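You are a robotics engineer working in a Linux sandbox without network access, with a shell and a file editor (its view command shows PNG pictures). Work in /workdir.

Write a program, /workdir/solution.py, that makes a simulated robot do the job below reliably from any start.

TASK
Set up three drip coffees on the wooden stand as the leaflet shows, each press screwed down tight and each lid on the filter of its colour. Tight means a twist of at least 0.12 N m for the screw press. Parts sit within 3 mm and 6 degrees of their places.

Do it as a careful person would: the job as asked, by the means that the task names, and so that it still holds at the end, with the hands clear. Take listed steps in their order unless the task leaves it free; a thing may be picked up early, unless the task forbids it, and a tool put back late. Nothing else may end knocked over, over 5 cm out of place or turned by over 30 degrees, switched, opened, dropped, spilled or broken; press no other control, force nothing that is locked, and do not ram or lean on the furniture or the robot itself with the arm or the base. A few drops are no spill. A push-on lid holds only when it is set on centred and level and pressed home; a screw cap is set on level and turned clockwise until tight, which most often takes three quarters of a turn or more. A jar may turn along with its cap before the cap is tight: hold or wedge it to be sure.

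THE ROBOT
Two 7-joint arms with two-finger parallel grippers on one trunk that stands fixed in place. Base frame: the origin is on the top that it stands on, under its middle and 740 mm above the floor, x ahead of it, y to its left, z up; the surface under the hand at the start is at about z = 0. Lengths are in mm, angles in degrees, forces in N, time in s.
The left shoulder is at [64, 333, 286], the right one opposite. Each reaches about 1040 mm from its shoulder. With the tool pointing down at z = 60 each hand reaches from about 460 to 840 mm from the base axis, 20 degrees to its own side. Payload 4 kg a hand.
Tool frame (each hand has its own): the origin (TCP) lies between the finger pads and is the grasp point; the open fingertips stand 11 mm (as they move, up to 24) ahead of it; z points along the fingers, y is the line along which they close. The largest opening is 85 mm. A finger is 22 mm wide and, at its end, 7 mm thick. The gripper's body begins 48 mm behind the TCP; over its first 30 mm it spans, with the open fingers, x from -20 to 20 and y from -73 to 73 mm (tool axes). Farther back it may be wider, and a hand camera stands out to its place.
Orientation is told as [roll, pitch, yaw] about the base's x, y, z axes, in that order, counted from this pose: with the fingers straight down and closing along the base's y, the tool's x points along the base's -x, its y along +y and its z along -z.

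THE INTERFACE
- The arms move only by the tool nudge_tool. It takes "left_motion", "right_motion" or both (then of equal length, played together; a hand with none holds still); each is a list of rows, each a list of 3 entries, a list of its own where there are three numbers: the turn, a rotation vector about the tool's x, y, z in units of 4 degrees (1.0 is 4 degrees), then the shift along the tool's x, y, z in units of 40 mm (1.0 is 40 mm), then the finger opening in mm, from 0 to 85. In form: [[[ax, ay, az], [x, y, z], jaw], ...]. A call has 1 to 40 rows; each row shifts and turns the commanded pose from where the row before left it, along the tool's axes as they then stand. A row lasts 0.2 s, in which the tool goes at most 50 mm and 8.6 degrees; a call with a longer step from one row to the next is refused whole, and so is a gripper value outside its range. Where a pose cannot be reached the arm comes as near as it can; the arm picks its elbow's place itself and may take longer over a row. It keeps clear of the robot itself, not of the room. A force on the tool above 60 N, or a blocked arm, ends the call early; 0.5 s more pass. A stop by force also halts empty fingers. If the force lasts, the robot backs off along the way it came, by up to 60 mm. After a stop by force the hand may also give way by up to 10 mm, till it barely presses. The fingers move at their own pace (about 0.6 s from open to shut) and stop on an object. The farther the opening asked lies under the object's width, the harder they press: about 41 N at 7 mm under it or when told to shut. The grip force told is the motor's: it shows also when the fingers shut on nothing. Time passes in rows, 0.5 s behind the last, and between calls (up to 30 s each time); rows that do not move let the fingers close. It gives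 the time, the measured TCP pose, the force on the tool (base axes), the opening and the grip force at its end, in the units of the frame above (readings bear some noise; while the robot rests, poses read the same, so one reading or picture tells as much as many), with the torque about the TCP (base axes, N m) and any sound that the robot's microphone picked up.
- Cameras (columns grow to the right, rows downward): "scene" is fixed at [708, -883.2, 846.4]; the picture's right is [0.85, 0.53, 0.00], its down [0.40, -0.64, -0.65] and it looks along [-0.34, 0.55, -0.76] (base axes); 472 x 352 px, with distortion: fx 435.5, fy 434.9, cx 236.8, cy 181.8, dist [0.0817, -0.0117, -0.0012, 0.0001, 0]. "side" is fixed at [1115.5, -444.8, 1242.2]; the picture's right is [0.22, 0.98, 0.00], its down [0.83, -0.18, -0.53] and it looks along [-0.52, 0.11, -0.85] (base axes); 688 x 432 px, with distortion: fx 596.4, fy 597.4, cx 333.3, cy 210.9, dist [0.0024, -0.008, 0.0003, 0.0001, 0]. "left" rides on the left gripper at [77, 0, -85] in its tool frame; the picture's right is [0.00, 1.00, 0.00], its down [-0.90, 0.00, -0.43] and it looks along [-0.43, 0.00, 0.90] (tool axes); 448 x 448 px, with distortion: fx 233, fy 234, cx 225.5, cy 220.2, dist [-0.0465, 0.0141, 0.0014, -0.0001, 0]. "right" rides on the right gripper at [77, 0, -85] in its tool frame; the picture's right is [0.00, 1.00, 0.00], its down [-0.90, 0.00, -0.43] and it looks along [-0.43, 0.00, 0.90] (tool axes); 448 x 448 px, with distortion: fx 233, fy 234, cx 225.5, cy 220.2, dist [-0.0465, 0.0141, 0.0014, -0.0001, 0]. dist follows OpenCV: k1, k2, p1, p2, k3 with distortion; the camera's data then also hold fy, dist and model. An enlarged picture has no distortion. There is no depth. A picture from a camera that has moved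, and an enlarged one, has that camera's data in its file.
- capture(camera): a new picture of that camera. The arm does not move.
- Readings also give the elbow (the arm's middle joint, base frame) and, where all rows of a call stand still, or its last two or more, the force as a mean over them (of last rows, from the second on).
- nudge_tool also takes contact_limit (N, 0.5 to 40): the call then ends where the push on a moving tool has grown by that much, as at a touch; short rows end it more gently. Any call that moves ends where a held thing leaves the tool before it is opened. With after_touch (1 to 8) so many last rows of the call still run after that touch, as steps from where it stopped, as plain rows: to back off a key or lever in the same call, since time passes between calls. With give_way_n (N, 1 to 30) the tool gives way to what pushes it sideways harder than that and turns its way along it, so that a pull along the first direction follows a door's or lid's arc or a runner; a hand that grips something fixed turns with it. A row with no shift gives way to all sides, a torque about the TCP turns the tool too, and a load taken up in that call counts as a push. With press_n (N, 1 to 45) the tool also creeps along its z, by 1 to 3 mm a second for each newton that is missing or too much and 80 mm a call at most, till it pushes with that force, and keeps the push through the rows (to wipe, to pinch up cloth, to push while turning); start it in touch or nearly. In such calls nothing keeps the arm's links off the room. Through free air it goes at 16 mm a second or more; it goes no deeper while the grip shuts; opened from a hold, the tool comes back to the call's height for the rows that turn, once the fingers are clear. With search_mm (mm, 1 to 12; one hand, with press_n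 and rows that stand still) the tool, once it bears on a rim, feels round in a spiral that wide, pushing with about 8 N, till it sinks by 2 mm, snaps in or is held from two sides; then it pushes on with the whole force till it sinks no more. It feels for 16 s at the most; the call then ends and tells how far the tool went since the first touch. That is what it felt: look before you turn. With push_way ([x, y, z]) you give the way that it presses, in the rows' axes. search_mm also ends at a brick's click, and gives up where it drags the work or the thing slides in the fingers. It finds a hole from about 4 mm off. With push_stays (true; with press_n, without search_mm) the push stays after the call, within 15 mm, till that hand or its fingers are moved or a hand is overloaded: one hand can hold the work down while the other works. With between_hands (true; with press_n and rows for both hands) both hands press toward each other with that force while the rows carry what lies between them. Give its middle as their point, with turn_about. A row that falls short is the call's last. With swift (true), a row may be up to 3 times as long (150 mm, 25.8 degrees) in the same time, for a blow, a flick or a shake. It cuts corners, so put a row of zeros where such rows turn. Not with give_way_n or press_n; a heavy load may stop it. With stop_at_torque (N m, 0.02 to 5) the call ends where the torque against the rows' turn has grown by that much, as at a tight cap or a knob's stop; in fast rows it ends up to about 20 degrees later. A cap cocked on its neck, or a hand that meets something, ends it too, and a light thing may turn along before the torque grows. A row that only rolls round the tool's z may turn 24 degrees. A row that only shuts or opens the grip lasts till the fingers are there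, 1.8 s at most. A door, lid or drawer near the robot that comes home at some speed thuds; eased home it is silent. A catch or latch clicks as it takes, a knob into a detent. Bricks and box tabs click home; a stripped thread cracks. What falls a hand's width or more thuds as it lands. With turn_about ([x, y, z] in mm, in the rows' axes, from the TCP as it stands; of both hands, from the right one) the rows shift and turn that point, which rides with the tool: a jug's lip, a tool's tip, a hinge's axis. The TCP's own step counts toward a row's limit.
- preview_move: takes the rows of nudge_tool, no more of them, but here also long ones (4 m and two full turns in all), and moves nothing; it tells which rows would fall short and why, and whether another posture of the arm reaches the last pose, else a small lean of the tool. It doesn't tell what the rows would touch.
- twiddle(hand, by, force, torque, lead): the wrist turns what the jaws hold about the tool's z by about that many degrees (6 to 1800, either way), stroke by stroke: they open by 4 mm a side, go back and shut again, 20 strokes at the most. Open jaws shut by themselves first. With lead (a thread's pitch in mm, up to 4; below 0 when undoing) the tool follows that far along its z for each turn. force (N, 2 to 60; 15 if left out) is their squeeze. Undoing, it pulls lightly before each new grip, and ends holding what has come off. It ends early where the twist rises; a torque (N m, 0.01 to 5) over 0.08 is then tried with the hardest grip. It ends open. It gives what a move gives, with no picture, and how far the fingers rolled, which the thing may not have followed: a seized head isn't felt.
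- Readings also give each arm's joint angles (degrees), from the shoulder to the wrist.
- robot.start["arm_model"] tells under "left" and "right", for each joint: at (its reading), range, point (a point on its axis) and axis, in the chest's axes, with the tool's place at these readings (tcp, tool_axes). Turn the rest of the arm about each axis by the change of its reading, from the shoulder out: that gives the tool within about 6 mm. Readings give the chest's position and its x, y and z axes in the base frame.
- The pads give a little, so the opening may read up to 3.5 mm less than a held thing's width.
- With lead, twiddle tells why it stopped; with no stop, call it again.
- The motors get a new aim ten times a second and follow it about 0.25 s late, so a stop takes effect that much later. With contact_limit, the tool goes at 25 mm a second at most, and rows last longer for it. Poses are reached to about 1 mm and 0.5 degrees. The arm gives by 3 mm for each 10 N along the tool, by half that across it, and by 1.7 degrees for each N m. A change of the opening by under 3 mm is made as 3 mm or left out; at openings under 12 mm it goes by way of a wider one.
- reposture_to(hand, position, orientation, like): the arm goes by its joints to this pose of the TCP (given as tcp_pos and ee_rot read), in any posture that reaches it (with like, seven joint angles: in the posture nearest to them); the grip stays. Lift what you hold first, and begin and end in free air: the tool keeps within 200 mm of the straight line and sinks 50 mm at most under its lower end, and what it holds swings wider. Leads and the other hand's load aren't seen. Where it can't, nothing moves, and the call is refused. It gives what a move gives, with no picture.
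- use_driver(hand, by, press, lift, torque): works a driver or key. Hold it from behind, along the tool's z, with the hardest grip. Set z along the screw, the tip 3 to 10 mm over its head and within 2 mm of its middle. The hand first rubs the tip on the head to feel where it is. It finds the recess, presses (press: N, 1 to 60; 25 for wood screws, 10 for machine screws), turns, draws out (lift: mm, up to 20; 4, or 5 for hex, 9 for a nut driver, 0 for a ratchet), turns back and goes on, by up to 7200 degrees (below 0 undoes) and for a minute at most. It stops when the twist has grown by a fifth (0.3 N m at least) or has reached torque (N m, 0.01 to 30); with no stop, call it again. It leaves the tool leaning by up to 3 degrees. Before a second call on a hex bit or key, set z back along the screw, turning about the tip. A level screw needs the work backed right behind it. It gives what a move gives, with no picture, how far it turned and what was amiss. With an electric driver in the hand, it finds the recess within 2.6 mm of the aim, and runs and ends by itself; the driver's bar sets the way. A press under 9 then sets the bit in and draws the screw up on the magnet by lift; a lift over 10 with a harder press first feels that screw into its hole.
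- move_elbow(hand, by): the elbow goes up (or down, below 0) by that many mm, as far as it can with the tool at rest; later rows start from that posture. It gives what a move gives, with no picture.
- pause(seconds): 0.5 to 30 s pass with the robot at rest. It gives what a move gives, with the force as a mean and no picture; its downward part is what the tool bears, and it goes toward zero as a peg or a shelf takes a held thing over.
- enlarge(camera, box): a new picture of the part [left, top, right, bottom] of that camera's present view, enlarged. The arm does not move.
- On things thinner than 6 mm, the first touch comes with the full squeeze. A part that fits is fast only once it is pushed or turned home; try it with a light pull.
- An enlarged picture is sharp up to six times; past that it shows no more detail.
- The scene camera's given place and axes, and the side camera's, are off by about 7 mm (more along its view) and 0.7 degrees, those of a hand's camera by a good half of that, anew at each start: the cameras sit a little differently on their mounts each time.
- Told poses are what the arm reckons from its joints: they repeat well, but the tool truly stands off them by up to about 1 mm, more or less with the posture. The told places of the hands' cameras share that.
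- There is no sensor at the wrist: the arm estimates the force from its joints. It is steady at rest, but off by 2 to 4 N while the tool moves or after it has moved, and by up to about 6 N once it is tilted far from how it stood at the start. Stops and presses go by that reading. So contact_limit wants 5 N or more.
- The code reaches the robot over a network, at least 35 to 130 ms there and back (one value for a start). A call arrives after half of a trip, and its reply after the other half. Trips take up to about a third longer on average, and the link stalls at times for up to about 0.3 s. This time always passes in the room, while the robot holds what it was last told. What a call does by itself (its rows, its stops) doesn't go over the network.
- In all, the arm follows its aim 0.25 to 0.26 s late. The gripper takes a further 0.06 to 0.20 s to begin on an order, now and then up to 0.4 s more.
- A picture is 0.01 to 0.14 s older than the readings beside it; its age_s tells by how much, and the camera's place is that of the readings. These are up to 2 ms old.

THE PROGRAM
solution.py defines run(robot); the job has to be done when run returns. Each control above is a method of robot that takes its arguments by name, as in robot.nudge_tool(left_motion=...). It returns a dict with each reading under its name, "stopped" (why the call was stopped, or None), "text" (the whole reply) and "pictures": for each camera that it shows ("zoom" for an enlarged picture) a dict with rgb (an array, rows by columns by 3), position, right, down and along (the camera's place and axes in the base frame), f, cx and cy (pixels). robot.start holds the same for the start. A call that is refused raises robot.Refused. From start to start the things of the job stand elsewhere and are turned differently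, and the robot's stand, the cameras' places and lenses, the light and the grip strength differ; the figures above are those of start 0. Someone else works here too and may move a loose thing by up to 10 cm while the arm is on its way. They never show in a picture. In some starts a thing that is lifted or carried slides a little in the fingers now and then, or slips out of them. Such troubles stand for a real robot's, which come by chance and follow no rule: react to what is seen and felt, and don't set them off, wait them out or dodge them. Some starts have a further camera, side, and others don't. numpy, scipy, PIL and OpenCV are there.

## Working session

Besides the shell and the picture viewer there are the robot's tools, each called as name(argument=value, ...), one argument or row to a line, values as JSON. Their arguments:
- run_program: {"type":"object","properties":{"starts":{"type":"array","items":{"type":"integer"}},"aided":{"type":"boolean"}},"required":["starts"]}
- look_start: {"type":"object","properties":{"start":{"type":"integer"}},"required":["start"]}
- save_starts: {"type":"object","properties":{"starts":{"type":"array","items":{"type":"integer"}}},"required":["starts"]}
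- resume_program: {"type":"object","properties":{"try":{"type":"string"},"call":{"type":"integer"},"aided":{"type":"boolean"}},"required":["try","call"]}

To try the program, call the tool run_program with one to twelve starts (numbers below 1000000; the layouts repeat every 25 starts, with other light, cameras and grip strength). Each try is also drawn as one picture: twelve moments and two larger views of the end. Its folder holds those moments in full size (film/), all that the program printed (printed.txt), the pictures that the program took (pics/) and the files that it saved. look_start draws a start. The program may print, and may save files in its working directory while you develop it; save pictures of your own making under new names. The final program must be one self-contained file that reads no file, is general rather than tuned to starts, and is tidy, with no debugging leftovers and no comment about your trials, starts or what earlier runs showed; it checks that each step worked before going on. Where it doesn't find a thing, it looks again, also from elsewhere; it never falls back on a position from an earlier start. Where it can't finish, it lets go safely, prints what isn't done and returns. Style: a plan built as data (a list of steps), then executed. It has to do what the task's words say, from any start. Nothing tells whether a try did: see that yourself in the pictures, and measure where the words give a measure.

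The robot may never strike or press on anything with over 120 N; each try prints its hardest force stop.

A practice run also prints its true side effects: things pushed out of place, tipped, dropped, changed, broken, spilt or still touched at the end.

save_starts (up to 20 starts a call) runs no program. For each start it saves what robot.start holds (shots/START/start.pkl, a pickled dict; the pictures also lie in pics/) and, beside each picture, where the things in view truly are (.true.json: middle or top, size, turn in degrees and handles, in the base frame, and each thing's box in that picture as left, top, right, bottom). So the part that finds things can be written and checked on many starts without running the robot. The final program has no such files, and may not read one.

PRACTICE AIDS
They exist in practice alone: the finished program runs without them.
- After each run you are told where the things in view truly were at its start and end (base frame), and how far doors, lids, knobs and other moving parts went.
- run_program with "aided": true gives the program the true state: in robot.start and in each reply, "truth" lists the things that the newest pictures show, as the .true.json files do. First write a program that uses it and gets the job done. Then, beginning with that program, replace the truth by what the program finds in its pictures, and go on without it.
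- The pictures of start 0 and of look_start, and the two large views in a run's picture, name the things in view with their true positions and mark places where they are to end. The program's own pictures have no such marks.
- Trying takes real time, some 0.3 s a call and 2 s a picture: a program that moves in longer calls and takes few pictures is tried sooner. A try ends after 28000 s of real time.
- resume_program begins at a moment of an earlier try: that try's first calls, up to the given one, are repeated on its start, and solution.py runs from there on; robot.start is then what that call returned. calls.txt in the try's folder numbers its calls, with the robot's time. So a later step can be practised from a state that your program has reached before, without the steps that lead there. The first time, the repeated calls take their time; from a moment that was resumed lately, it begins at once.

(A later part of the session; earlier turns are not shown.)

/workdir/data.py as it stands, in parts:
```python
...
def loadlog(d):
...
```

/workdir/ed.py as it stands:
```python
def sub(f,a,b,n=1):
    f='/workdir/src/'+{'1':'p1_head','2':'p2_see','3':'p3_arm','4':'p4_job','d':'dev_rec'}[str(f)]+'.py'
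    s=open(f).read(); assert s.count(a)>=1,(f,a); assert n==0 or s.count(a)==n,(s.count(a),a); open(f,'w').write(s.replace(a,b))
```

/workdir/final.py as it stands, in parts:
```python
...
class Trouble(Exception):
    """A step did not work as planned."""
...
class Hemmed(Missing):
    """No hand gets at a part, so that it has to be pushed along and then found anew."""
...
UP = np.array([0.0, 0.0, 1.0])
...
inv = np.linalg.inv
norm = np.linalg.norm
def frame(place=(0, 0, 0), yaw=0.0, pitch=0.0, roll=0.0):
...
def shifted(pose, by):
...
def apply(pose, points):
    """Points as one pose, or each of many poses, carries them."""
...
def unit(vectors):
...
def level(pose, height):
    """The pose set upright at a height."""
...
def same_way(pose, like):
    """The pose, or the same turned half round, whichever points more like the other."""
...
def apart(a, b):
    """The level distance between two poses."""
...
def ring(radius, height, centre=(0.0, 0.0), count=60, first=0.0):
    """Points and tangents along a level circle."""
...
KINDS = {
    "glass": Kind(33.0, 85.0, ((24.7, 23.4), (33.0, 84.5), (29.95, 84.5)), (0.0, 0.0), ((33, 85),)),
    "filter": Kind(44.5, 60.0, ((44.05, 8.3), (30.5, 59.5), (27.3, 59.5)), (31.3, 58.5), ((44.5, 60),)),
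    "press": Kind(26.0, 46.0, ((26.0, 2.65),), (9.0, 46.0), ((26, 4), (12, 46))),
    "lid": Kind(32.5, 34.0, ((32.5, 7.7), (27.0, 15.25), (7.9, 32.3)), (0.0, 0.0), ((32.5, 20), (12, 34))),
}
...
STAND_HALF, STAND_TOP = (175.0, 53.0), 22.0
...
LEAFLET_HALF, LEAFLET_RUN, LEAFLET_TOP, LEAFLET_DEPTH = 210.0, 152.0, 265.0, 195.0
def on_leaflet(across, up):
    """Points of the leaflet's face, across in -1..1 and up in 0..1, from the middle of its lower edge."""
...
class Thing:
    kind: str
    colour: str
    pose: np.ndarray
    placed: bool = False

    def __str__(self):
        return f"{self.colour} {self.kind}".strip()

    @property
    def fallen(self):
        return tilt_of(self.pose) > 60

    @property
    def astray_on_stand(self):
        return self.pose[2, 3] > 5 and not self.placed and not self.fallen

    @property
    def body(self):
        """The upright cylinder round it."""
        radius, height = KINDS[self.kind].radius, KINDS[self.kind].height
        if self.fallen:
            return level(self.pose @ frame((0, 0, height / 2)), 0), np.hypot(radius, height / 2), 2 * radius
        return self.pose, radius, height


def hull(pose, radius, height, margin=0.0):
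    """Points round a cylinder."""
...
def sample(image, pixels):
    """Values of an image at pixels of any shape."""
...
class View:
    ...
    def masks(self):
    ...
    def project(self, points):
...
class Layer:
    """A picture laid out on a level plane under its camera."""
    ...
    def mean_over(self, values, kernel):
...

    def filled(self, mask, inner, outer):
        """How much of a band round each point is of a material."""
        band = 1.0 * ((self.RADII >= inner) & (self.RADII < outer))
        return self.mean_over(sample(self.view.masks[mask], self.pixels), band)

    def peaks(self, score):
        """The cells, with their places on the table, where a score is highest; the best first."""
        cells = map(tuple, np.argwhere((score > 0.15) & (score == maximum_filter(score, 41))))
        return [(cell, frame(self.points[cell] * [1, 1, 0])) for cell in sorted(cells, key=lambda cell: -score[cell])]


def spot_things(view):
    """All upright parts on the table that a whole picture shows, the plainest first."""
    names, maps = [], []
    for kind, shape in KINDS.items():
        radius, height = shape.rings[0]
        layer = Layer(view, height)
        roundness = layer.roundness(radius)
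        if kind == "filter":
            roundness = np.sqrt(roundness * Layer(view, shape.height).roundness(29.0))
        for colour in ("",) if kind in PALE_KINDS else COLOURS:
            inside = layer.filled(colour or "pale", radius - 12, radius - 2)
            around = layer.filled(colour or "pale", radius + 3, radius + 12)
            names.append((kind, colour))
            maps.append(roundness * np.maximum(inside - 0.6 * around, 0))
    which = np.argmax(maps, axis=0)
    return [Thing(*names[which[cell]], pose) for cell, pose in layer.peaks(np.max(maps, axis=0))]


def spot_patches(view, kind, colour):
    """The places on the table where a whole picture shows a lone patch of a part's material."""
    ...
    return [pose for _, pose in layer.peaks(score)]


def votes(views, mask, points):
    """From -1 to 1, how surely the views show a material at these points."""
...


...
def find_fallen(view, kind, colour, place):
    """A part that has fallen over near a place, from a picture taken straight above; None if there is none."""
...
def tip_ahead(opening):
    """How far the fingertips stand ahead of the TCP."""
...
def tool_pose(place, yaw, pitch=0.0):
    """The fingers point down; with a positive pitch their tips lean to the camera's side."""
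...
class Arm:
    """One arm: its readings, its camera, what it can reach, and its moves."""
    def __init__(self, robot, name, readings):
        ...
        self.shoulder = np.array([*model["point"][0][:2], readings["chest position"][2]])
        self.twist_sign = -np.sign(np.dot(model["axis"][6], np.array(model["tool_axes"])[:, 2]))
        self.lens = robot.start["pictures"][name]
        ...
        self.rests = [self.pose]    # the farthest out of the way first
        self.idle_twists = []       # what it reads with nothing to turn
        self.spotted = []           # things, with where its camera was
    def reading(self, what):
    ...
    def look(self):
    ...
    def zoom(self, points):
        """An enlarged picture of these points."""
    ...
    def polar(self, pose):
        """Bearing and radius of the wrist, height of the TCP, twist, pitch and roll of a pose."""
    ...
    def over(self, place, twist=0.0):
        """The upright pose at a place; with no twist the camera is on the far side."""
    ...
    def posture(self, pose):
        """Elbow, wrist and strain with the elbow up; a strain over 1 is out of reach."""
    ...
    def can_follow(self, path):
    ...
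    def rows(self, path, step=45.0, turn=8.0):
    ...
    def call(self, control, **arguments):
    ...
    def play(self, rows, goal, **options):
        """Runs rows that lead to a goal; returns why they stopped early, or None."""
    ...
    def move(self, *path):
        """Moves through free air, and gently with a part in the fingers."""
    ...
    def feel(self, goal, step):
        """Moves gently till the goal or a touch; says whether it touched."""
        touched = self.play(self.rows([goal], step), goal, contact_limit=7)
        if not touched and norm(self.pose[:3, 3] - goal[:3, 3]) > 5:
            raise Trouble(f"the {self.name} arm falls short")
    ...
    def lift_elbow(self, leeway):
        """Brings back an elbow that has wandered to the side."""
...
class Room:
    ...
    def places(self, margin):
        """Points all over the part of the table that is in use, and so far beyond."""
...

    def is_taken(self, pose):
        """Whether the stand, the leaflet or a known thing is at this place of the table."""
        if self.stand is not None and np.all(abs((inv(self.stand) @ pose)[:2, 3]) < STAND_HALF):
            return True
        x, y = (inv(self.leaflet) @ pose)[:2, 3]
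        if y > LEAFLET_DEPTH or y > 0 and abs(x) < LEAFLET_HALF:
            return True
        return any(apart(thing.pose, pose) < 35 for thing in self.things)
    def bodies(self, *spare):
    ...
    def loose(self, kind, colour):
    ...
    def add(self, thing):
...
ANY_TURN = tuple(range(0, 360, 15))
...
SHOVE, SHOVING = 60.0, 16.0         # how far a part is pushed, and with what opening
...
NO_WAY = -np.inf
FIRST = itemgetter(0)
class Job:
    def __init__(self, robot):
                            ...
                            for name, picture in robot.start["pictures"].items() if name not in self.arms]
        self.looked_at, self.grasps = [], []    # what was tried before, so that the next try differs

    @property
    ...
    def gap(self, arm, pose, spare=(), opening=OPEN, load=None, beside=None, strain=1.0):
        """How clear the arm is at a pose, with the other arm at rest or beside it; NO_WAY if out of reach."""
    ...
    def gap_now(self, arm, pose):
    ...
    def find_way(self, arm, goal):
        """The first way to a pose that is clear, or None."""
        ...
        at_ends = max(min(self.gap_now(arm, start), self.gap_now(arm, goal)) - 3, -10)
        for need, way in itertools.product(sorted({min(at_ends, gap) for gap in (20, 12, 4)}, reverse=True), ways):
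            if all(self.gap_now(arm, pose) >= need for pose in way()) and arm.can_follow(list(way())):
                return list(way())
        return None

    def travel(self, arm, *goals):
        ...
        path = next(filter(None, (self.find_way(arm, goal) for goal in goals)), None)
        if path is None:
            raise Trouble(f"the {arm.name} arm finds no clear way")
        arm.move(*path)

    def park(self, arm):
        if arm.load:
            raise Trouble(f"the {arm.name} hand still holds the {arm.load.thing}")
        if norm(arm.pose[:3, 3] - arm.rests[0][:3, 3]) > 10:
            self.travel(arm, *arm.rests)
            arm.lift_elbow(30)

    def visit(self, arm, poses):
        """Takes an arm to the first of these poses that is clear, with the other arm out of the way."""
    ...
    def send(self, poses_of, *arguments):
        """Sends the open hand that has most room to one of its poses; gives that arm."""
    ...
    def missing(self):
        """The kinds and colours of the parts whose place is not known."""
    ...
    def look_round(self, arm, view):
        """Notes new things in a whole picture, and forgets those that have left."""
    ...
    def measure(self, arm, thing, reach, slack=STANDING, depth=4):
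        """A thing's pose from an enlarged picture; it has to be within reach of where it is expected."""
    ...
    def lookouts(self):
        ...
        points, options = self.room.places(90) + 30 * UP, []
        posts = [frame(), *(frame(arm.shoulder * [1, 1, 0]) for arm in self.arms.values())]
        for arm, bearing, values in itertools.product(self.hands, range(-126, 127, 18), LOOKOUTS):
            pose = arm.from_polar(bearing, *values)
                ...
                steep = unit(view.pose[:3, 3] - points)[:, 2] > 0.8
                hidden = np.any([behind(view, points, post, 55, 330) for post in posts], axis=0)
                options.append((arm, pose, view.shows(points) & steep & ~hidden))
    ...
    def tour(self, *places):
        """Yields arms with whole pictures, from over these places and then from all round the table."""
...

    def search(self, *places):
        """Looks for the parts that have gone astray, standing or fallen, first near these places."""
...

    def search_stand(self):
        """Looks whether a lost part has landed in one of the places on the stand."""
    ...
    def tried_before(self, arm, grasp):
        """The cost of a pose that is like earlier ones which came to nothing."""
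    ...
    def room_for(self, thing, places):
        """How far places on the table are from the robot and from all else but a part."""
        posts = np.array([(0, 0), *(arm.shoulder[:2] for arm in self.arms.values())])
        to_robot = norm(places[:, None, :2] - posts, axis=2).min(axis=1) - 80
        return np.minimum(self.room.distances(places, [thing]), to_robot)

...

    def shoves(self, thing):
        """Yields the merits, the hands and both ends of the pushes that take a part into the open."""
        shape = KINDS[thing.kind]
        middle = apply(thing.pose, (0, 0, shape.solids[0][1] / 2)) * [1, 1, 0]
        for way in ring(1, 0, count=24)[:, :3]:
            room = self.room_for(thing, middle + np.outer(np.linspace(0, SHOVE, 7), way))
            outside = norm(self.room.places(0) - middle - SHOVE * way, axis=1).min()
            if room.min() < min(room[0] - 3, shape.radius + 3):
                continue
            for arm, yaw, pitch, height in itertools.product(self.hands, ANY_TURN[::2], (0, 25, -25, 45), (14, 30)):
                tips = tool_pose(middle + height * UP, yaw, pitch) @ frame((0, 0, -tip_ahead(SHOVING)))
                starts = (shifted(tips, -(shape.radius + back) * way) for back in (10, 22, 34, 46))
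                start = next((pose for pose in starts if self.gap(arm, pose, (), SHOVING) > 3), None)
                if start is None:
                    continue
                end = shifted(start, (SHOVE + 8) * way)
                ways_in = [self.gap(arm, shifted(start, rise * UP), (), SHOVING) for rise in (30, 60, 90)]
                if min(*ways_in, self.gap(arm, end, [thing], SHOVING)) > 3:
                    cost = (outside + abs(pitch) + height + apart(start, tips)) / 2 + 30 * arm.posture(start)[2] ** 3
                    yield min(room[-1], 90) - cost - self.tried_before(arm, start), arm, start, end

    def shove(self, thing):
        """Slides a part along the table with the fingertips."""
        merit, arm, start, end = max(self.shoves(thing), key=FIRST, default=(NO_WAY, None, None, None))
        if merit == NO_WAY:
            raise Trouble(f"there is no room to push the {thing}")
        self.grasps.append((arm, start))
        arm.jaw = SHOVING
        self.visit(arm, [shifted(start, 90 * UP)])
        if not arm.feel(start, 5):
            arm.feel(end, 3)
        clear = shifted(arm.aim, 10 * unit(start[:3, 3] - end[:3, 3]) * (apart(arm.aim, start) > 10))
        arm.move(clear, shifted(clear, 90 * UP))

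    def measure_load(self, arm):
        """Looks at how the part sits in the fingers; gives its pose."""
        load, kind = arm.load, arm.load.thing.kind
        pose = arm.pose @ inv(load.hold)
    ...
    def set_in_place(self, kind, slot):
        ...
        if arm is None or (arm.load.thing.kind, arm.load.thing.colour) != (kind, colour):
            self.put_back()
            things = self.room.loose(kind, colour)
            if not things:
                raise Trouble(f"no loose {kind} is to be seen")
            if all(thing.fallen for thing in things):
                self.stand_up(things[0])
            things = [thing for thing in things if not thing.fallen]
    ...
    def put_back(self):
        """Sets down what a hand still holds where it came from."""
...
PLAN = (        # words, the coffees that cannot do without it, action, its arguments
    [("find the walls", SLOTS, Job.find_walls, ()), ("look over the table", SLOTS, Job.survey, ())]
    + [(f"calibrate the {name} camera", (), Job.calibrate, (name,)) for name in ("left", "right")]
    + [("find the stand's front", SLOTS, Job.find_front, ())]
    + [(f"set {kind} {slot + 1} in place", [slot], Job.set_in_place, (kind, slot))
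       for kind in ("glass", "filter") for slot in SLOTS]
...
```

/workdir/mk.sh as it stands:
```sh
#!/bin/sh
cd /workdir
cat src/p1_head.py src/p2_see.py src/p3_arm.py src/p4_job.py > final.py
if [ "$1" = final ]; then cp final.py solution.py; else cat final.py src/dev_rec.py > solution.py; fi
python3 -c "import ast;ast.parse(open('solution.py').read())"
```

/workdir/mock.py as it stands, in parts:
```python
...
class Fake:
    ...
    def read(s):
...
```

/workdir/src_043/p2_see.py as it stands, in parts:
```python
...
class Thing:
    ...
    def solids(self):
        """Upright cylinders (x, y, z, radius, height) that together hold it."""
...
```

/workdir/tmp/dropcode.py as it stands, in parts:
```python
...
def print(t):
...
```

View /workdir/runs/044_start254/film.png

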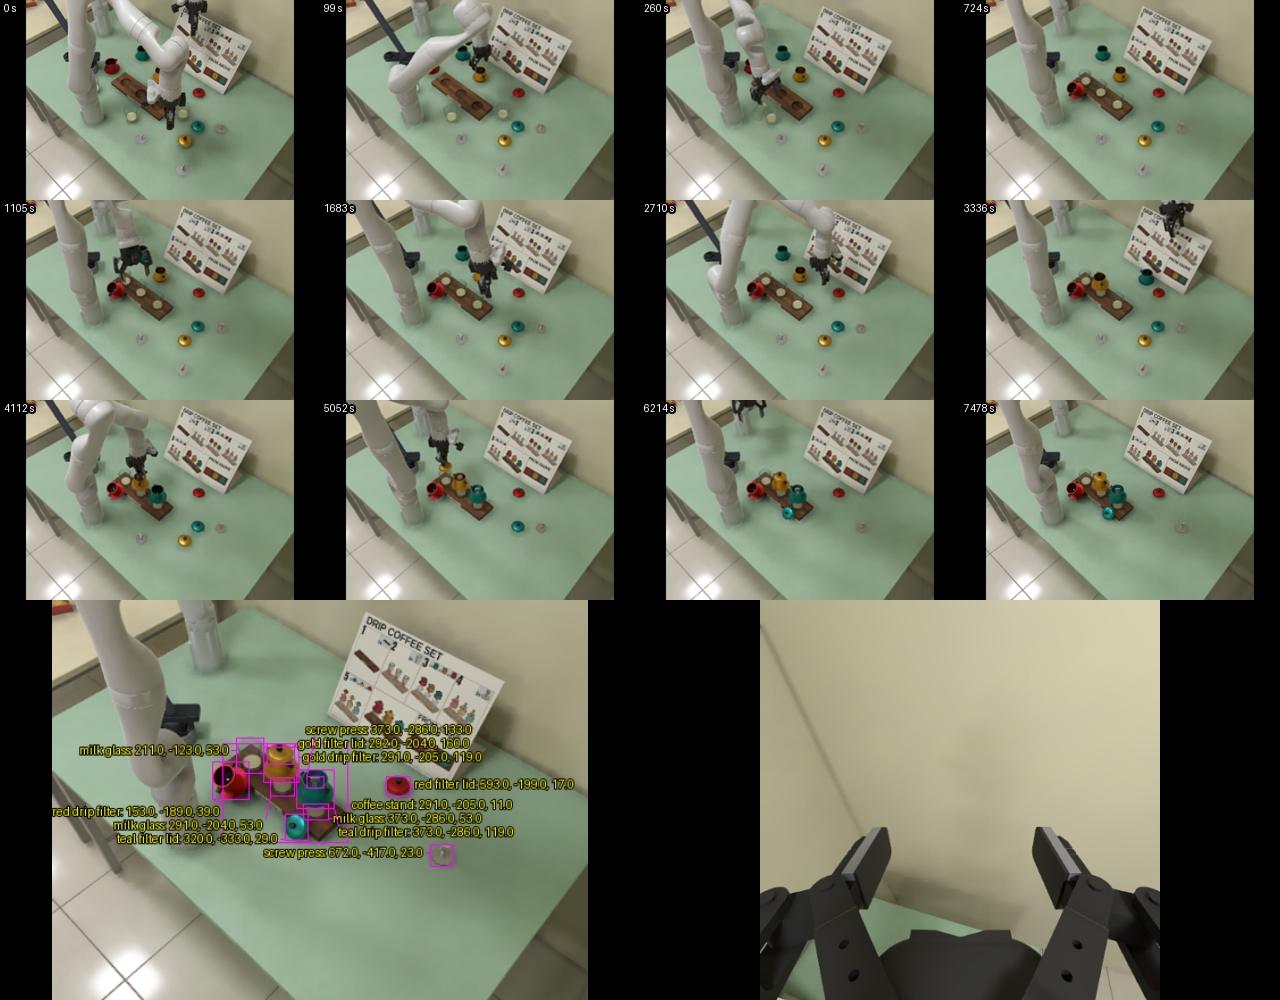

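```bash
cd /workdir
ls runs/044_start256/pics | tail -4; ls runs/044_start256/pics | wc -l; for s in 251 255 256 258; do echo == $s; grep -n "DROP glass" runs/044_start$s/lines.txt | tail -1; awk '/DROP glass/{n=0} {n++} n<400' runs/044_start$s/lines.txt | grep "find_fallen" | tail -0; L=$(grep -n "DROP glass" runs/044_start$s/lines.txt | tail -1 | cut -d: -f1); tail -n +$L runs/044_start$s/lines.txt | grep "find_fallen glass" | cut -c17-75 | head -5; done; grep -c . runs/044_start257/lines.txt; grep -v "capture\|enlarge\|locate\|identify" runs/044_start257/lines.txt | awk '$1+0>0{n=$1+0} n>=396' | head -14 | cut -c1-170
```

```text
997_zoom.json
997_zoom.png
998_zoom.json
998_zoom.png
1216
== 251
664:### TROUBLE the right arm was stopped: DROP glass at [ 454. -195.  128.]
glass at [ 554.80673559 -115.57325963] [563.5,-93.0,30.5] y
glass at [ 622.08435615 -191.75168244] None
glass at [ 160.08435615 -459.75168244] None
glass at [397.02776837 298.67666666] None
glass at [ 357.57595042 -686.07117328] None
== 255
327:### TROUBLE the right arm was stopped: DROP glass at [ 461. -123.   71.]
glass at [ 193.52075527 -432.89435897] None
glass at [ 395.52075527 -432.89435897] None
glass at [ 593.52075527 -432.89435897] None
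glass at [ 511.52075527 -432.89435897] None
glass at [569.03930397 208.37398659] None
== 256
235:### TROUBLE the left arm was stopped: DROP glass at [ 365. -209.  128.]
glass at [ 430.58340804 -144.65369267] None
glass at [ 306.58340804 -630.65369267] None
glass at [ 228.58340804 -552.65369267] None
glass at [590.70466099 -33.37630596] None
glass at [484.70466099 268.62369404] None
== 258
180:### TROUBLE the left arm was stopped: DROP glass at [304. -34.  83.]
glass at [306.35220723 -30.59056369] None
glass at [644.35220723 -54.59056369] None
glass at [448.35220723 131.40943631] None
glass at [744.35220723 -34.59056369] None
glass at [-246.97555994  -68.52458866] None
728
396 nudge r 30  t 814.6 [-60.9, -173.0, 172.0] [-0.2, 0.2, 60.8] F [-2.0, -2.4, -0.4] Tz -0.11 w 85.2 0.0 q [-145, 2, 117] 
  # find_fallen glass at [-100.54801205 -240.50712033] None
400 nudge r 25  t 823.1 [-336.2, 51.4, 171.8] [0.0, -0.4, -94.9] F [-0.7, -1.8, -0.7] Tz 0.05 w 85.2 0.0 q [-128, -38, -22] 
  # find_fallen glass at [-328.54801205  129.49287967] None
406 move_ r 0 {'hand': 'right', 'by': 300} t 828.9 [-336.2, 50.4, 172.2] [0.0, -0.2, -94.8] F [-2.7, -1.6, -0.9] Tz -0.01 w 85.2 0.1 q [-169, -8, -43] 
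### set_in_place ('glass', 1) cpu 506
## take left glass [221.3,-14.1,0.0] yaw 0 tilt 0.0 w 65.3 turn 120 polar [-65. 380.  72.   5.   0.   0.]
### TROUBLE the right arm finds no clear way
### recover  cpu 537
### set_in_place ('glass', 1) cpu 838
## take right glass [221.3,-14.1,0.0] yaw 0 tilt 0.0 w 65.3 turn 240 polar [ 63. 397.  73.  -3.  -8.   0.]
### TROUBLE the right arm finds no clear way
### recover  cpu 867
### set_in_place ('glass', 1) cpu 1102
```

```bash
cd /workdir && awk '$1+0>0{n=$1+0} n>=91 && n<=135' runs/044_start253/lines.txt | grep -v "capture\|enlarge\|locate\|identify" | awk '/preview/{p++; if(p>2)next} !/preview/{p=0} {print}' | cut -c1-190 | tail -12; python3 - <<'E'
import sys; sys.path.insert(0,'/workdir')
from data import loadlog
L=loadlog('runs/044_start253')
for i in (300,736,2000,8400):
    print(i,L[i][0],len(list(L[i][1].values())[0]),L[i][2]['text'][:330])
E
```

```text
### TROUBLE the left arm was stopped: DROP glass at [514. -13. 129.]
### recover  cpu 35
92 nudge l 1  t 163.1 [514.2, -12.3, 200.4] [0.2, 0.0, 149.5] F [-0.6, -0.5, -0.2] Tz -0.05 w 55.1 0.1 q [30, -20, 8] 
93 nudge l 1  t 164.2 [514.2, -12.3, 200.4] [0.2, 0.0, 149.5] F [-0.6, -0.5, -0.2] Tz -0.05 w 85.3 0.0 q [30, -20, 8] 
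94 nudge l 3  t 165.4 [514.0, -12.1, 260.4] [0.1, 0.0, 149.5] F [0.1, 0.4, 0.1] Tz 0.0 w 85.3 0.1 q [30, -18, 6] 
96 nudge l 25  t 171.2 [524.9, 60.5, 864.4] [-1.1, 74.9, 149.2] F [2.4, -0.7, 1.9] Tz -0.2 w 85.3 0.1 q [33, -8, 3] 
98 nudge r 28  t 177.5 [533.5, -88.9, 282.8] [0.1, -0.1, -75.1] F [0.3, -0.2, -0.8] Tz -0.12 w 85.3 0.0 q [106, 46, 48] 
### set_in_place ('glass', 0) cpu 37
## take right glass [513.8,-13.3,0.0] yaw -0 tilt 0.0 w 65.3 turn 210 polar [ 35. 553.  72.  -5.   0.   0.]
101 move_ r 0 {'hand': 'right', 'by': 300} t 181.4 [533.9, -88.7, 283.6] [0.2, 0.0, -75.1] F [0.0, -0.3, -2.1] Tz -0.01 w 85.3 0.1 q [112, 41, 51] 
102 preview_move {} right hand would fall short: row 6, 7, 8, 10, 11 (row 6: joint 1 at its end (1 is at the shoulder); short by 4.0 mm and 1.0 degrees; another posture of the arm reaches th
103 preview_move {} right hand would fall short: row 11, 12 (row 11: joint 1 at its end (1 is at the shoulder); short by 12.0 mm and 3.0 degrees; another posture of the arm reaches the last 
300 preview_move 21 right hand would fall short: row 2, 3, 4, 5, 6, 7, 8, 9, 10, 11, 12, 21 (row 2: joint 1 at its end (1 is at the shoulder); short by 57.0 mm and 2.0 degrees; another posture of the arm reaches the last pose)
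736 preview_move 26 right hand would fall short: row 5, 6, 7, 8, 9, 10, 11, 12, 26 (row 5: joint 1 at its end (1 is at the shoulder); short by 42.0 mm and 14.0 degrees; another posture of the arm reaches the last pose)
2000 preview_move 21 right hand would fall short: row 1, 2, 3, 4, 5, 6, 7, 8, 9, 10, 15, 16, 17, 18, 19, 20, 21 (row 1: joint 1 at its end (1 is at the shoulder); short by 15.0 mm and 1.0 degrees; another posture of the arm reaches the last pose)
8400 preview_move 25 right hand would fall short: row 10, 11, 12, 13, 14, 15, 16, 17, 18, 19, 20, 21, 22, 23, 24, 25 (row 10: joint 1 at its end (1 is at the shoulder); short by 39.0 mm and 15.0 degrees; another posture of the arm reaches the last pose)
```

```bash
cd /workdir && python3 - <<'E'
import sys; sys.path.insert(0,'/workdir')
from data import loadlog
import numpy as np, final as F
L=loadlog('runs/044_start253'); S=L[0][2]
for h in('left','right'): print(h,np.array(S['arm_model'][h]['range']).round().tolist())
class R: start=S
a=F.Arm(R,'right',dict(S)); last=None
for i,(n,k,r) in enumerate(L[:8540]):
    if 'right_joint angles' in r and (i>40 and i<102 or i>8400):
        q=np.round(r['right_joint angles'])
        if last is None or abs(q-last).max()>9 or n=='move_elbow':
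            a.readings.update(r); print(i,n[:6],q.astype(int).tolist(),'polar',a.polar(a.pose).round().astype(int).tolist(),'elbow off',np.linalg.norm(a.reading('elbow')-a.posture(a.pose)[0]).round(), r['text'][:90] if n=='move_elbow' else '')
        last=q
E
```

```text
left [[-175.0, 175.0], [-126.0, 126.0], [-175.0, 175.0], [2.0, 145.0], [-175.0, 175.0], [-117.0, 117.0], [-175.0, 175.0]]
right [[-175.0, 175.0], [-126.0, 126.0], [-175.0, 175.0], [2.0, 145.0], [-175.0, 175.0], [-117.0, 117.0], [-175.0, 175.0]]
43 nudge_ [-6, 5, 31, 36, -8, 65, 3] polar [-30, 240, 864, 1, 75, 1] elbow off 10.0 
48 move_e [-6, 4, 31, 36, -8, 65, 3] polar [-30, 240, 864, 1, 75, 1] elbow off 10.0 t: 83.0
left_tcp_pos: [363.8, -22.0, 110.7]
left_ee_rot: [0.0, -0.2, -129.2]
left_ft_force
52 nudge_ [68, 28, -19, 115, 14, 40, -113] polar [82, 382, 109, -100, 0, 0] elbow off 53.0 
55 nudge_ [44, 23, -51, 105, 20, 62, -20] polar [82, 379, 219, 0, 0, 0] elbow off 106.0 
58 nudge_ [38, 15, -53, 122, 17, 49, -19] polar [82, 296, 180, -1, 0, 0] elbow off 81.0 
61 nudge_ [52, 33, -42, 114, 32, 45, -31] polar [82, 381, 110, 0, 0, 0] elbow off 123.0 
63 move_e [62, 29, -28, 114, 20, 41, -20] polar [82, 381, 110, 0, 0, 0] elbow off 77.0 t: 112.5
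left_tcp_pos: [526.1, 60.2, 865.4]
left_ee_rot: [0.2, 75.1, 150.1]
left_ft_force:
65 nudge_ [41, 32, -60, 109, 33, 58, 67] polar [82, 382, 170, 100, 0, 0] elbow off 158.0 
67 move_e [67, 21, -19, 110, 9, 51, 91] polar [82, 382, 170, 100, 0, 0] elbow off 44.0 t: 120.0
left_tcp_pos: [526.1, 60.2, 865.4]
left_ee_rot: [0.2, 75.1, 150.1]
left_ft_force:
69 nudge_ [49, 4, 10, 115, -1, 60, 2] polar [40, 307, 241, 0, 0, 0] elbow off 1.0 
72 nudge_ [33, -11, 14, 137, 3, 53, -156] polar [17, 179, 201, -152, 0, 0] elbow off 26.0 
75 nudge_ [95, -13, 90, 36, 41, 69, -12] polar [-29, 240, 865, 1, 75, 2] elbow off 68.0 
76 move_e [96, -9, 106, 36, 24, 66, -7] polar [-29, 240, 865, 1, 75, 1] elbow off 40.0 t: 142.9
left_tcp_pos: [526.1, 60.2, 865.5]
left_ee_rot: [0.2, 75.1, 150.1]
left_ft_force:
98 nudge_ [173, -48, 106, 69, 46, 93, 48] polar [27, 531, 283, 78, 0, 0] elbow off 183.0 
101 move_e [174, -45, 112, 69, 41, 90, 51] polar [27, 531, 284, 78, 0, 0] elbow off 160.0 t: 181.4
left_tcp_pos: [524.8, 60.3, 864.2]
left_ee_rot: [-1.1, 74.9, 149.2]
left_ft_force
8488 move_e [175, -58, 96, 79, 57, 90, -50] polar [33, 526, 216, -11, 1, 0] elbow off 243.0 t: 1506.9
left_tcp_pos: [524.5, 60.6, 864.6]
left_ee_rot: [-1.1, 74.9, 149.2]
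left_ft_forc
8490 nudge_ [104, -22, 64, 37, 75, 78, -19] polar [-30, 242, 863, 0, 75, 0] elbow off 131.0 
8491 move_e [94, -9, 102, 37, 26, 66, -8] polar [-30, 242, 863, 0, 75, 0] elbow off 45.0 t: 1517.3
left_tcp_pos: [524.5, 60.6, 864.5]
left_ee_rot: [-1.1, 74.9, 149.2]
left_ft_forc
```

```bash
cd /workdir && python3 - <<'E'
import cv2,glob,re,numpy as np,os
tiles=[]
for s,drop in((251,None),(255,None),(256,None),(258,None)):
    L=open(f'runs/044_start{s}/lines.txt').read().split('\n')
    k=max(i for i,l in enumerate(L) if 'DROP glass' in l or (s==251 and '## shove' in l))
    npic=lambda upto:sum(1 for l in L[:upto] if re.match(r'\d+ (capture|enlarge)',l))
    caps=[i for i in range(k,len(L)) if re.match(r'\d+ capture',L[i])][:2]
    files=sorted(glob.glob(f'runs/044_start{s}/pics/*.png'),key=lambda f:int(os.path.basename(f).split('_')[0]))
    files=[f for f in files if not os.path.basename(f).startswith('000')]
    im=cv2.imread(files[npic(caps[0])]); cv2.putText(im,str(s),(5,20),0,0.7,(0,0,255),2); tiles.append(im)
cv2.imwrite('tmp/o.png',np.vstack([np.hstack(tiles[:2]),np.hstack(tiles[2:])]))
E
```

```text
(no output)
```

View /workdir/tmp/o.png

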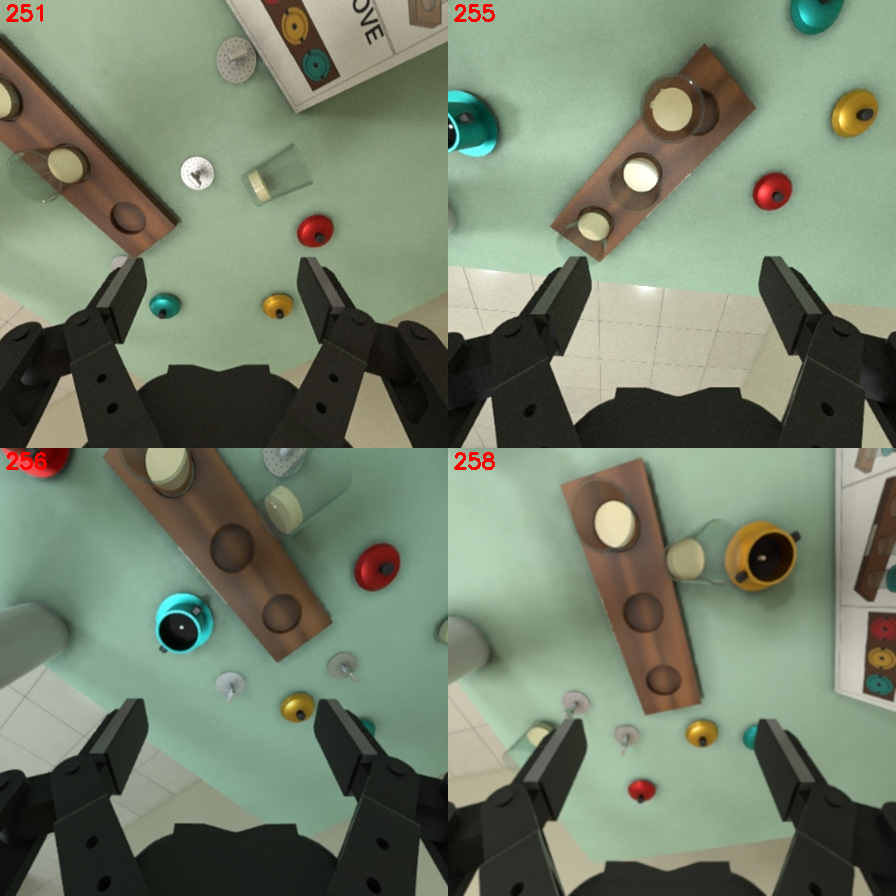

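```bash
cd /workdir
L=$(grep -n "## shove" runs/044_start251/lines.txt | tail -1 | cut -d: -f1); tail -n +$L runs/044_start251/lines.txt | grep "###\|## \|find_fallen\|choose_move" | head -16 | cut -c1-150; python3 - <<'E'
import sys,glob; sys.path.insert(0,'/workdir')
from data import loadlog
import numpy as np
for d in sorted(glob.glob('runs/04[23]_*')):
    L=loadlog(d); s=''
    for h in('left','right'):
        Q=np.array([r[h+'_joint angles'] for n,k,r in L if h+'_joint angles' in r])
        s+=f" {h[0]} q1 {abs(Q[:,0]).max():.0f} q2 {Q[:,1].min():.0f} q3 {abs(Q[:,2]).max():.0f}"
    print(d[-3:],s,'previews',sum(n=='preview_move' for n,k,r in L),'short',sum('fall short' in r['text'] for n,k,r in L if n=='preview_move'))
print([np.round(L[0][2]['arm_model'][h]['axis'][0]).tolist() for h in('left','right')])
E
```

```text
## shove glass [538.2,-126.9,26.5] yaw 7 tilt 84.5
  # find_fallen glass at [ 622.08435615 -191.75168244] None
  # find_fallen glass at [ 160.08435615 -459.75168244] None
  # find_fallen glass at [397.02776837 298.67666666] None
  # find_fallen glass at [ 357.57595042 -686.07117328] None
  # find_fallen glass at [399.57595042 195.92882672] None
  # find_fallen glass at [503.57595042  85.92882672] None
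  # find_fallen glass at [547.57595042  37.92882672] None
  # find_fallen glass at [-183.884668    263.12618463] None
  # find_fallen glass at [ 32.115332   -24.87381537] None
  # find_fallen glass at [-299.884668    -28.87381537] None
### set_in_place ('glass', 2) cpu 730
### TROUBLE no loose glass is to be seen
### recover  cpu 730
  # find_fallen glass at [ 31.58664872 -27.98908523] None
  # find_fallen glass at [-190.41335128  256.01091477] None
200  l q1 99 q2 5 q3 72 r q1 88 q2 -5 q3 107 previews 97 short 0
205  l q1 92 q2 -2 q3 64 r q1 78 q2 -17 q3 110 previews 100 short 0
214  l q1 102 q2 -14 q3 52 r q1 103 q2 -22 q3 107 previews 94 short 0
215  l q1 80 q2 -3 q3 38 r q1 150 q2 -68 q3 115 previews 99 short 0
218  l q1 122 q2 -14 q3 95 r q1 166 q2 -47 q3 106 previews 122 short 1
221  l q1 172 q2 -49 q3 149 r q1 71 q2 -2 q3 51 previews 103 short 1
226  l q1 111 q2 -2 q3 70 r q1 82 q2 -8 q3 108 previews 57 short 0
227  l q1 97 q2 5 q3 51 r q1 88 q2 -10 q3 109 previews 92 short 0
228  l q1 78 q2 4 q3 44 r q1 77 q2 -10 q3 108 previews 95 short 0
229  l q1 113 q2 5 q3 60 r q1 72 q2 -26 q3 108 previews 94 short 0
231  l q1 102 q2 -1 q3 64 r q1 83 q2 -8 q3 108 previews 100 short 0
232  l q1 109 q2 -2 q3 51 r q1 82 q2 -6 q3 108 previews 95 short 0
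233  l q1 87 q2 -15 q3 36 r q1 77 q2 -7 q3 108 previews 97 short 0
234  l q1 88 q2 -1 q3 64 r q1 176 q2 -58 q3 165 previews 111 short 3
235  l q1 100 q2 -2 q3 72 r q1 78 q2 -6 q3 110 previews 97 short 0
236  l q1 89 q2 5 q3 63 r q1 176 q2 -74 q3 155 previews 103 short 1
237  l q1 96 q2 5 q3 47 r q1 90 q2 -6 q3 108 previews 91 short 0
238  l q1 74 q2 -2 q3 53 r q1 172 q2 -66 q3 170 previews 110 short 0
[[0.0, 0.0, -1.0], [0.0, 0.0, 1.0]]
```

```bash
cd /workdir && rm -rf src_044 && cp -r src src_044 && python3 - <<'E'
from ed import sub
# A: posture
sub(3,'''        self.twist_sign = -np''','''        self.bearing_sign = np.sign(model["axis"][0][2])
        self.twist_sign = -np''')
sub(3,'''        self.idle_twists = []''','''        self.trips = []             # its ways through free air since it last rested or touched a thing
        self.idle_twists = []''')
sub(3,'''        touched = self.play(self.rows([goal], step), goal, contact_limit=7)
''','''        self.trips.clear()
        touched = self.play(self.rows([goal], step), goal, contact_limit=7)
''')
s=open('src/p3_arm.py').read()
s+='''
    def unwind(self):
        """Turns back an upright upper arm that has turned about itself, lest the shoulder flip over."""
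        _, _, roll, elbow, _, wrist, _ = self.reading("joint angles").tolist()
        if abs(roll) > 25:
            like = [self.bearing_sign * self.polar(self.pose)[0], 10, 0, elbow, 0, wrist, 0]
            with suppress(self.robot.Refused):
                self.call("reposture_to", hand=self.name, position=self.reading("tcp_pos").tolist(),
                          orientation=self.reading("ee_rot").tolist(), like=like)
                self.aim = self.pose
'''
open('src/p3_arm.py','w').write(s)
sub(4,'''        for need, way in itertools.product(sorted({min(at_ends, gap) for gap in (20, 12, 4)}, reverse=True), ways):
            if all(self.gap_now(arm, pose) >= need for pose in way()) and arm.can_follow(list(way())):
                return list(way())
        return None
''','''        needs = sorted({min(at_ends, gap) for gap in (20, 12, 4)}, reverse=True)
        clear = (list(way()) for need, way in itertools.product(needs, ways)
                 if all(self.gap_now(arm, pose) >= need for pose in way()))
        return next(filter(arm.can_follow, itertools.islice(clear, 30)), None)
''')
sub(4,'''        if path is None:
            raise Trouble(f"the {arm.name} arm finds no clear way")
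        arm.move(*path)
''','''        if path is None:
            while arm.trips and not arm.load and not any(self.find_way(arm, rest) for rest in arm.rests):
                arm.move(*reversed(arm.trips.pop()))        # out of a dead end
            raise Trouble(f"the {arm.name} arm finds no clear way")
        arm.trips.append([arm.aim, *path])
        arm.move(*path)
''')
sub(4,'''            arm.lift_elbow(30)
''','''            arm.trips.clear()
            arm.unwind()
''')
# C: parts that lie askew
sub(2,'''    placed: bool = False
''','''    placed: bool = False
    askew: bool = False     # it leans or lies in no known way, and its pose only tells about where
''')
sub(2,'''    def filled(self, mask, inner, outer):
        """How much of a band round each point is of a material."""
        band = 1.0 * ((self.RADII >= inner) & (self.RADII < outer))
        return self.mean_over(sample(self.view.masks[mask], self.pixels), band)
''','''    def filled(self, mask, inner, outer):
        """How much of a band round each point a mask of the picture covers."""
        band = 1.0 * ((self.RADII >= inner) & (self.RADII < outer))
        return self.mean_over(sample(mask, self.pixels), band)

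    def middle(self, mask, place):
        """The middle of the patch of a mask at a place."""
        covered = self.points[sample(mask, self.pixels) * self.shown > 0.5] * [1, 1, 0]
        for _ in range(3):
            place = frame(covered[norm(covered - place[:3, 3], axis=1) < 60].mean(axis=0))
        return place
''')
sub(2,'''            inside = layer.filled(colour or "pale", radius - 12, radius - 2)
            around = layer.filled(colour or "pale", radius + 3, radius + 12)
''','''            inside = layer.filled(view.masks[colour or "pale"], radius - 12, radius - 2)
            around = layer.filled(view.masks[colour or "pale"], radius + 3, radius + 12)
''')
s=open('src/p2_see.py').read()
a=s.index('def spot_patches('); b=s.index('def votes(')
s=s[:a]+'''def spot_patches(view, colour, hulls):
    """The places where a whole picture shows a lone patch of a part's colour that none of these hulls explains."""
    patches, ground = view.masks[colour or "pale"].copy(), np.maximum(view.masks["table"], view.masks["wood"])
    for points in hulls:
        corners = cv2.convexHull(np.int32(view.project(points)))
        cv2.fillConvexPoly(patches, corners, 0)
        cv2.fillConvexPoly(ground, corners, 1)
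    layer = Layer(view, 25)
    score = (layer.filled(patches, 0, 16) - layer.filled(patches, 48, 60)) * layer.filled(ground, 48, 60)
    return [layer.middle(patches, place) for _, place in layer.peaks(score)]


'''+s[b:]
open('src/p2_see.py','w').write(s)
s=open('src/p4_job.py').read()
a=s.index('    def search(self, *places):'); b=s.index('    def search_stand(self):')
s=s[:a]+'''    def patches(self, view, colour):
        """The places on the table where a whole picture shows a part's colour, but no known thing is."""
        room = self.room
        hulls = ([hull(*body, 4) for body in room.bodies()] + [hull(post, 65, 200) for post in self.posts]
                 + [apply(room.leaflet, on_leaflet([-1.05, -1.05, 1.05, 1.05], [0, 1, 0, 1]))])
        return [place for place in spot_patches(view, colour, hulls)
                if norm(room.places(150) - place[:3, 3], axis=1).min() < 30]

    def search(self, *places):
        """Looks for the parts that have gone astray, standing or fallen, first near these places."""
        examined = []
        self.search_stand()
        for arm, view in itertools.takewhile(lambda _: self.missing(), self.tour(*places)):
            self.look_round(arm, view)
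            for kind, colour in self.missing():
                for patch in self.patches(view, colour):
                    if (kind, colour) in self.missing() and all(apart(patch, old) > 30 for old in examined):
                        examined.append(patch)
                        with suppress(Trouble):
                            self.examine(kind, colour, patch)
            if not self.missing():
                return

    def examine(self, kind, colour, place):
        """Looks from straight above whether and how a part lies near a place."""
        arm = self.send(Arm.looking_down, place[:3, 3] + 255 * UP)
        pose = find_fallen(arm.zoom(hull(place, 85, 40)), kind, colour, place)
        if pose is not None:
            self.room.add(Thing(kind, colour, pose))
        for near in self.room.things:       # it may have knocked against these
            if not (near.placed or near.fallen or near.astray_on_stand) and apart(near.pose, place) < 130:
                with suppress(Trouble):
                    near.pose = level(same_way(self.measure(arm, near, 20)[1], near.pose), 0)
        if pose is None:
            view = arm.look()
            self.look_round(arm, view)
            patch = next((patch for patch in self.patches(view, colour) if apart(patch, place) < 45), None)
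            if patch is not None and (kind, colour) in self.missing():
                self.note_patch(arm, Thing(kind, colour, level(patch, STAND_TOP * self.room.is_on_stand(patch))))

    def note_patch(self, arm, thing):
        """Notes a part of which only the colour has shown: it stands on top of the stand, or it lies askew."""
        if thing.astray_on_stand:
            with suppress(Missing):
                thing.pose = self.measure(arm, thing, 6)[1]
                self.room.add(thing)
                return
        if sum(apart(thing.pose, old) < 15 for old in self.shoved) < 3:
            thing.askew = True
            self.room.add(thing)

'''+s[b:]
open('src/p4_job.py','w').write(s)
sub(4,"        for arm, view in itertools.takewhile(lambda _: self.missing(), self.tour(*places)):","        for arm, view in self.tour(*places) if self.missing() else ():")
sub(4,'''    def is_taken(self, pose):
        """Whether the stand, the leaflet or a known thing is at this place of the table."""
        if self.stand is not None and np.all(abs((inv(self.stand) @ pose)[:2, 3]) < STAND_HALF):
            return True
        x, y = (inv(self.leaflet) @ pose)[:2, 3]
        if y > LEAFLET_DEPTH or y > 0 and abs(x) < LEAFLET_HALF:
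''','''    def is_on_stand(self, pose):
        return self.stand is not None and bool(np.all(abs((inv(self.stand) @ pose)[:2, 3]) < STAND_HALF))

    def is_taken(self, pose):
        """Whether the stand, the leaflet or a known thing is at this place of the table."""
        x, y = (inv(self.leaflet) @ pose)[:2, 3]
        if self.is_on_stand(pose) or y > LEAFLET_DEPTH or y > 0 and abs(x) < LEAFLET_HALF:
''')
sub(4,'''        self.looked_at, self.grasps = [], []    # what was tried before, so that the next try differs
''','''        self.posts = [frame(), *(frame(arm.shoulder * [1, 1, 0]) for arm in self.arms.values())]
        self.looked_at, self.grasps, self.shoved = [], [], []   # what was tried before, so that the next try differs
''')
sub(4,'''        posts = [frame(), *(frame(arm.shoulder * [1, 1, 0]) for arm in self.arms.values())]
''','')
sub(4,"55, 330) for post in posts]","55, 330) for post in self.posts]")
sub(4,'''        posts = np.array([(0, 0), *(arm.shoulder[:2] for arm in self.arms.values())])
        to_robot = norm(places[:, None, :2] - posts, axis=2).min(axis=1) - 80
''','''        to_robot = np.min([norm((places - post[:3, 3])[:, :2], axis=1) for post in self.posts], axis=0) - 80
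''')
s=open('src/p4_job.py').read()
a=s.index('    def shoves(self, thing):'); b=s.index('    def measure_load(self, arm):')
s=s[:a]+'''    def shoves(self, thing):
        """Yields the merits, the hands and both ends of the pushes that take a part into the open."""
        shape = KINDS[thing.kind]
        middle = apply(thing.pose, (0, 0, shape.solids[0][1] / 2)) * [1, 1, 0]
        backs = shape.radius + np.array([46, 34, 22] if thing.askew else [10, 22, 34, 46])
        for way in ring(1, 0, count=24)[:, :3]:
            track = middle + np.outer(np.linspace(0, SHOVE, 7), way)
            low, high = self.room_for(thing, track), self.room_for(thing, track + 60 * UP)
            if any(room.min() < min(room[0] - 3, shape.radius + 3) for room in (low, high)):
                continue
            merit = min(low[-1], 90) + min(high[-1], 60) - norm(self.room.places(0) - track[-1], axis=1).min() / 2
            for arm, yaw, pitch, height in itertools.product(self.hands, ANY_TURN[::2], (0, 25, -25, 45), (14, 30)):
                tips = tool_pose(middle + height * UP, yaw, pitch) @ frame((0, 0, -tip_ahead(SHOVING)))
                starts = (shifted(tips, -back * way) for back in backs)
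                start = next((pose for pose in starts if self.gap(arm, pose, (), SHOVING) > 3), None)
                end = shifted(tips, (SHOVE - shape.radius - 5) * way)
                if start is None or min(self.gap(arm, pose, [thing], SHOVING) for pose in (tips, end)) <= 3:
                    continue
                if all(self.gap(arm, shifted(start, rise * UP), (), SHOVING) > 3 for rise in (30, 60, 90)):
                    cost = (abs(pitch) + height + abs(apart(start, tips) - backs[0])) / 2
                    yield merit - cost - 30 * arm.posture(start)[2] ** 3 - self.tried_before(arm, start), arm, start, end

    def shove(self, thing):
        """Slides a part along with the fingertips."""
        self.shoved.append(thing.pose)
        merit, arm, start, end = max(self.shoves(thing), key=FIRST, default=(NO_WAY, None, None, None))
        if merit == NO_WAY:
            raise Trouble(f"there is no room to push the {thing}")
        self.grasps.append((arm, start))
        arm.jaw = SHOVING
        self.visit(arm, [shifted(start, 90 * UP)])
        if not arm.feel(start, 5):
            arm.feel(end, 3)
            arm.move(shifted(arm.aim, unit(start[:3, 3] - end[:3, 3]) * min(apart(arm.aim, start), 10)))
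        arm.move(shifted(arm.aim, 90 * UP))

'''+s[b:]
open('src/p4_job.py','w').write(s)
sub(4,'''            self.put_back()
            things = self.room.loose(kind, colour)
''','''            self.put_back()
            for thing in self.room.things:
                if thing.askew:
                    raise Hemmed(f"the {thing} lies askew", thing)
            things = self.room.loose(kind, colour)
''')
E
./mk.sh final; awk 'length>120 {print FILENAME": "FNR}' final.py; python3 tmp/unused.py; cat runs/044_start256/pics/100_*.json | cut -c1-500
```

```text
final.py: 1710
def run
arg reach leancat: 'runs/044_start256/pics/100_*.json': No such file or directory
```

```bash
cd /workdir && python3 - <<'E'
from ed import sub
sub(4,'''                    cost = (abs(pitch) + height + abs(apart(start, tips) - backs[0])) / 2
                    yield merit - cost - 30 * arm.posture(start)[2] ** 3 - self.tried_before(arm, start), arm, start, end
''','''                    cost = abs(pitch) + height + abs(apart(start, tips) - backs[0]) + 60 * arm.posture(start)[2] ** 3
                    yield merit - cost / 2 - self.tried_before(arm, start), arm, start, end
''')
E
./mk.sh final; ls runs/044_start256/pics | sort -n | sed -n '1,4p;60,63p' | tr '\n' ' '; f=$(ls runs/044_start256/pics/*_left.json | sed -n 3p); cat $f | tr -d ' \n' | cut -c1-400; cat lay.py | head -12 | cut -c1-160
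```

```text
000_left.json 000_left.png 000_right.json 000_right.png 065_zoom.png 068_zoom.json 068_zoom.png 072_zoom.json {"position":[313.0,-18.8,461.5],"right":[-0.8073,-0.5901,-0.0014],"down":[-0.5802,0.7933,0.1845],"along":[-0.1077,0.1498,-0.9828],"f":233.0,"cx":225.5,"cy":220.2,"fy":234.0,"dist":[-0.0465,0.0141,0.0014,-0.0001,0],"model":"radial","age_s":0.029}
"""all layouts from shots"""
import sys; sys.path.insert(0,'/workdir')
from data import *
import final as F, pickle
def start(s): return pickle.load(open(f'/workdir/shots/{s}/start.pkl','rb'))
def layout(s):
    T={}
    for q in (s,s+25,s+50,s+75):
        for t in (truth(q) if os.path.exists(f'/workdir/shots/{q}') else []):
            T.setdefault((t['name'],tuple(np.round(np.array(t['centre'][:2])/1))),t)
    out=[]
    for t in T.values():
```

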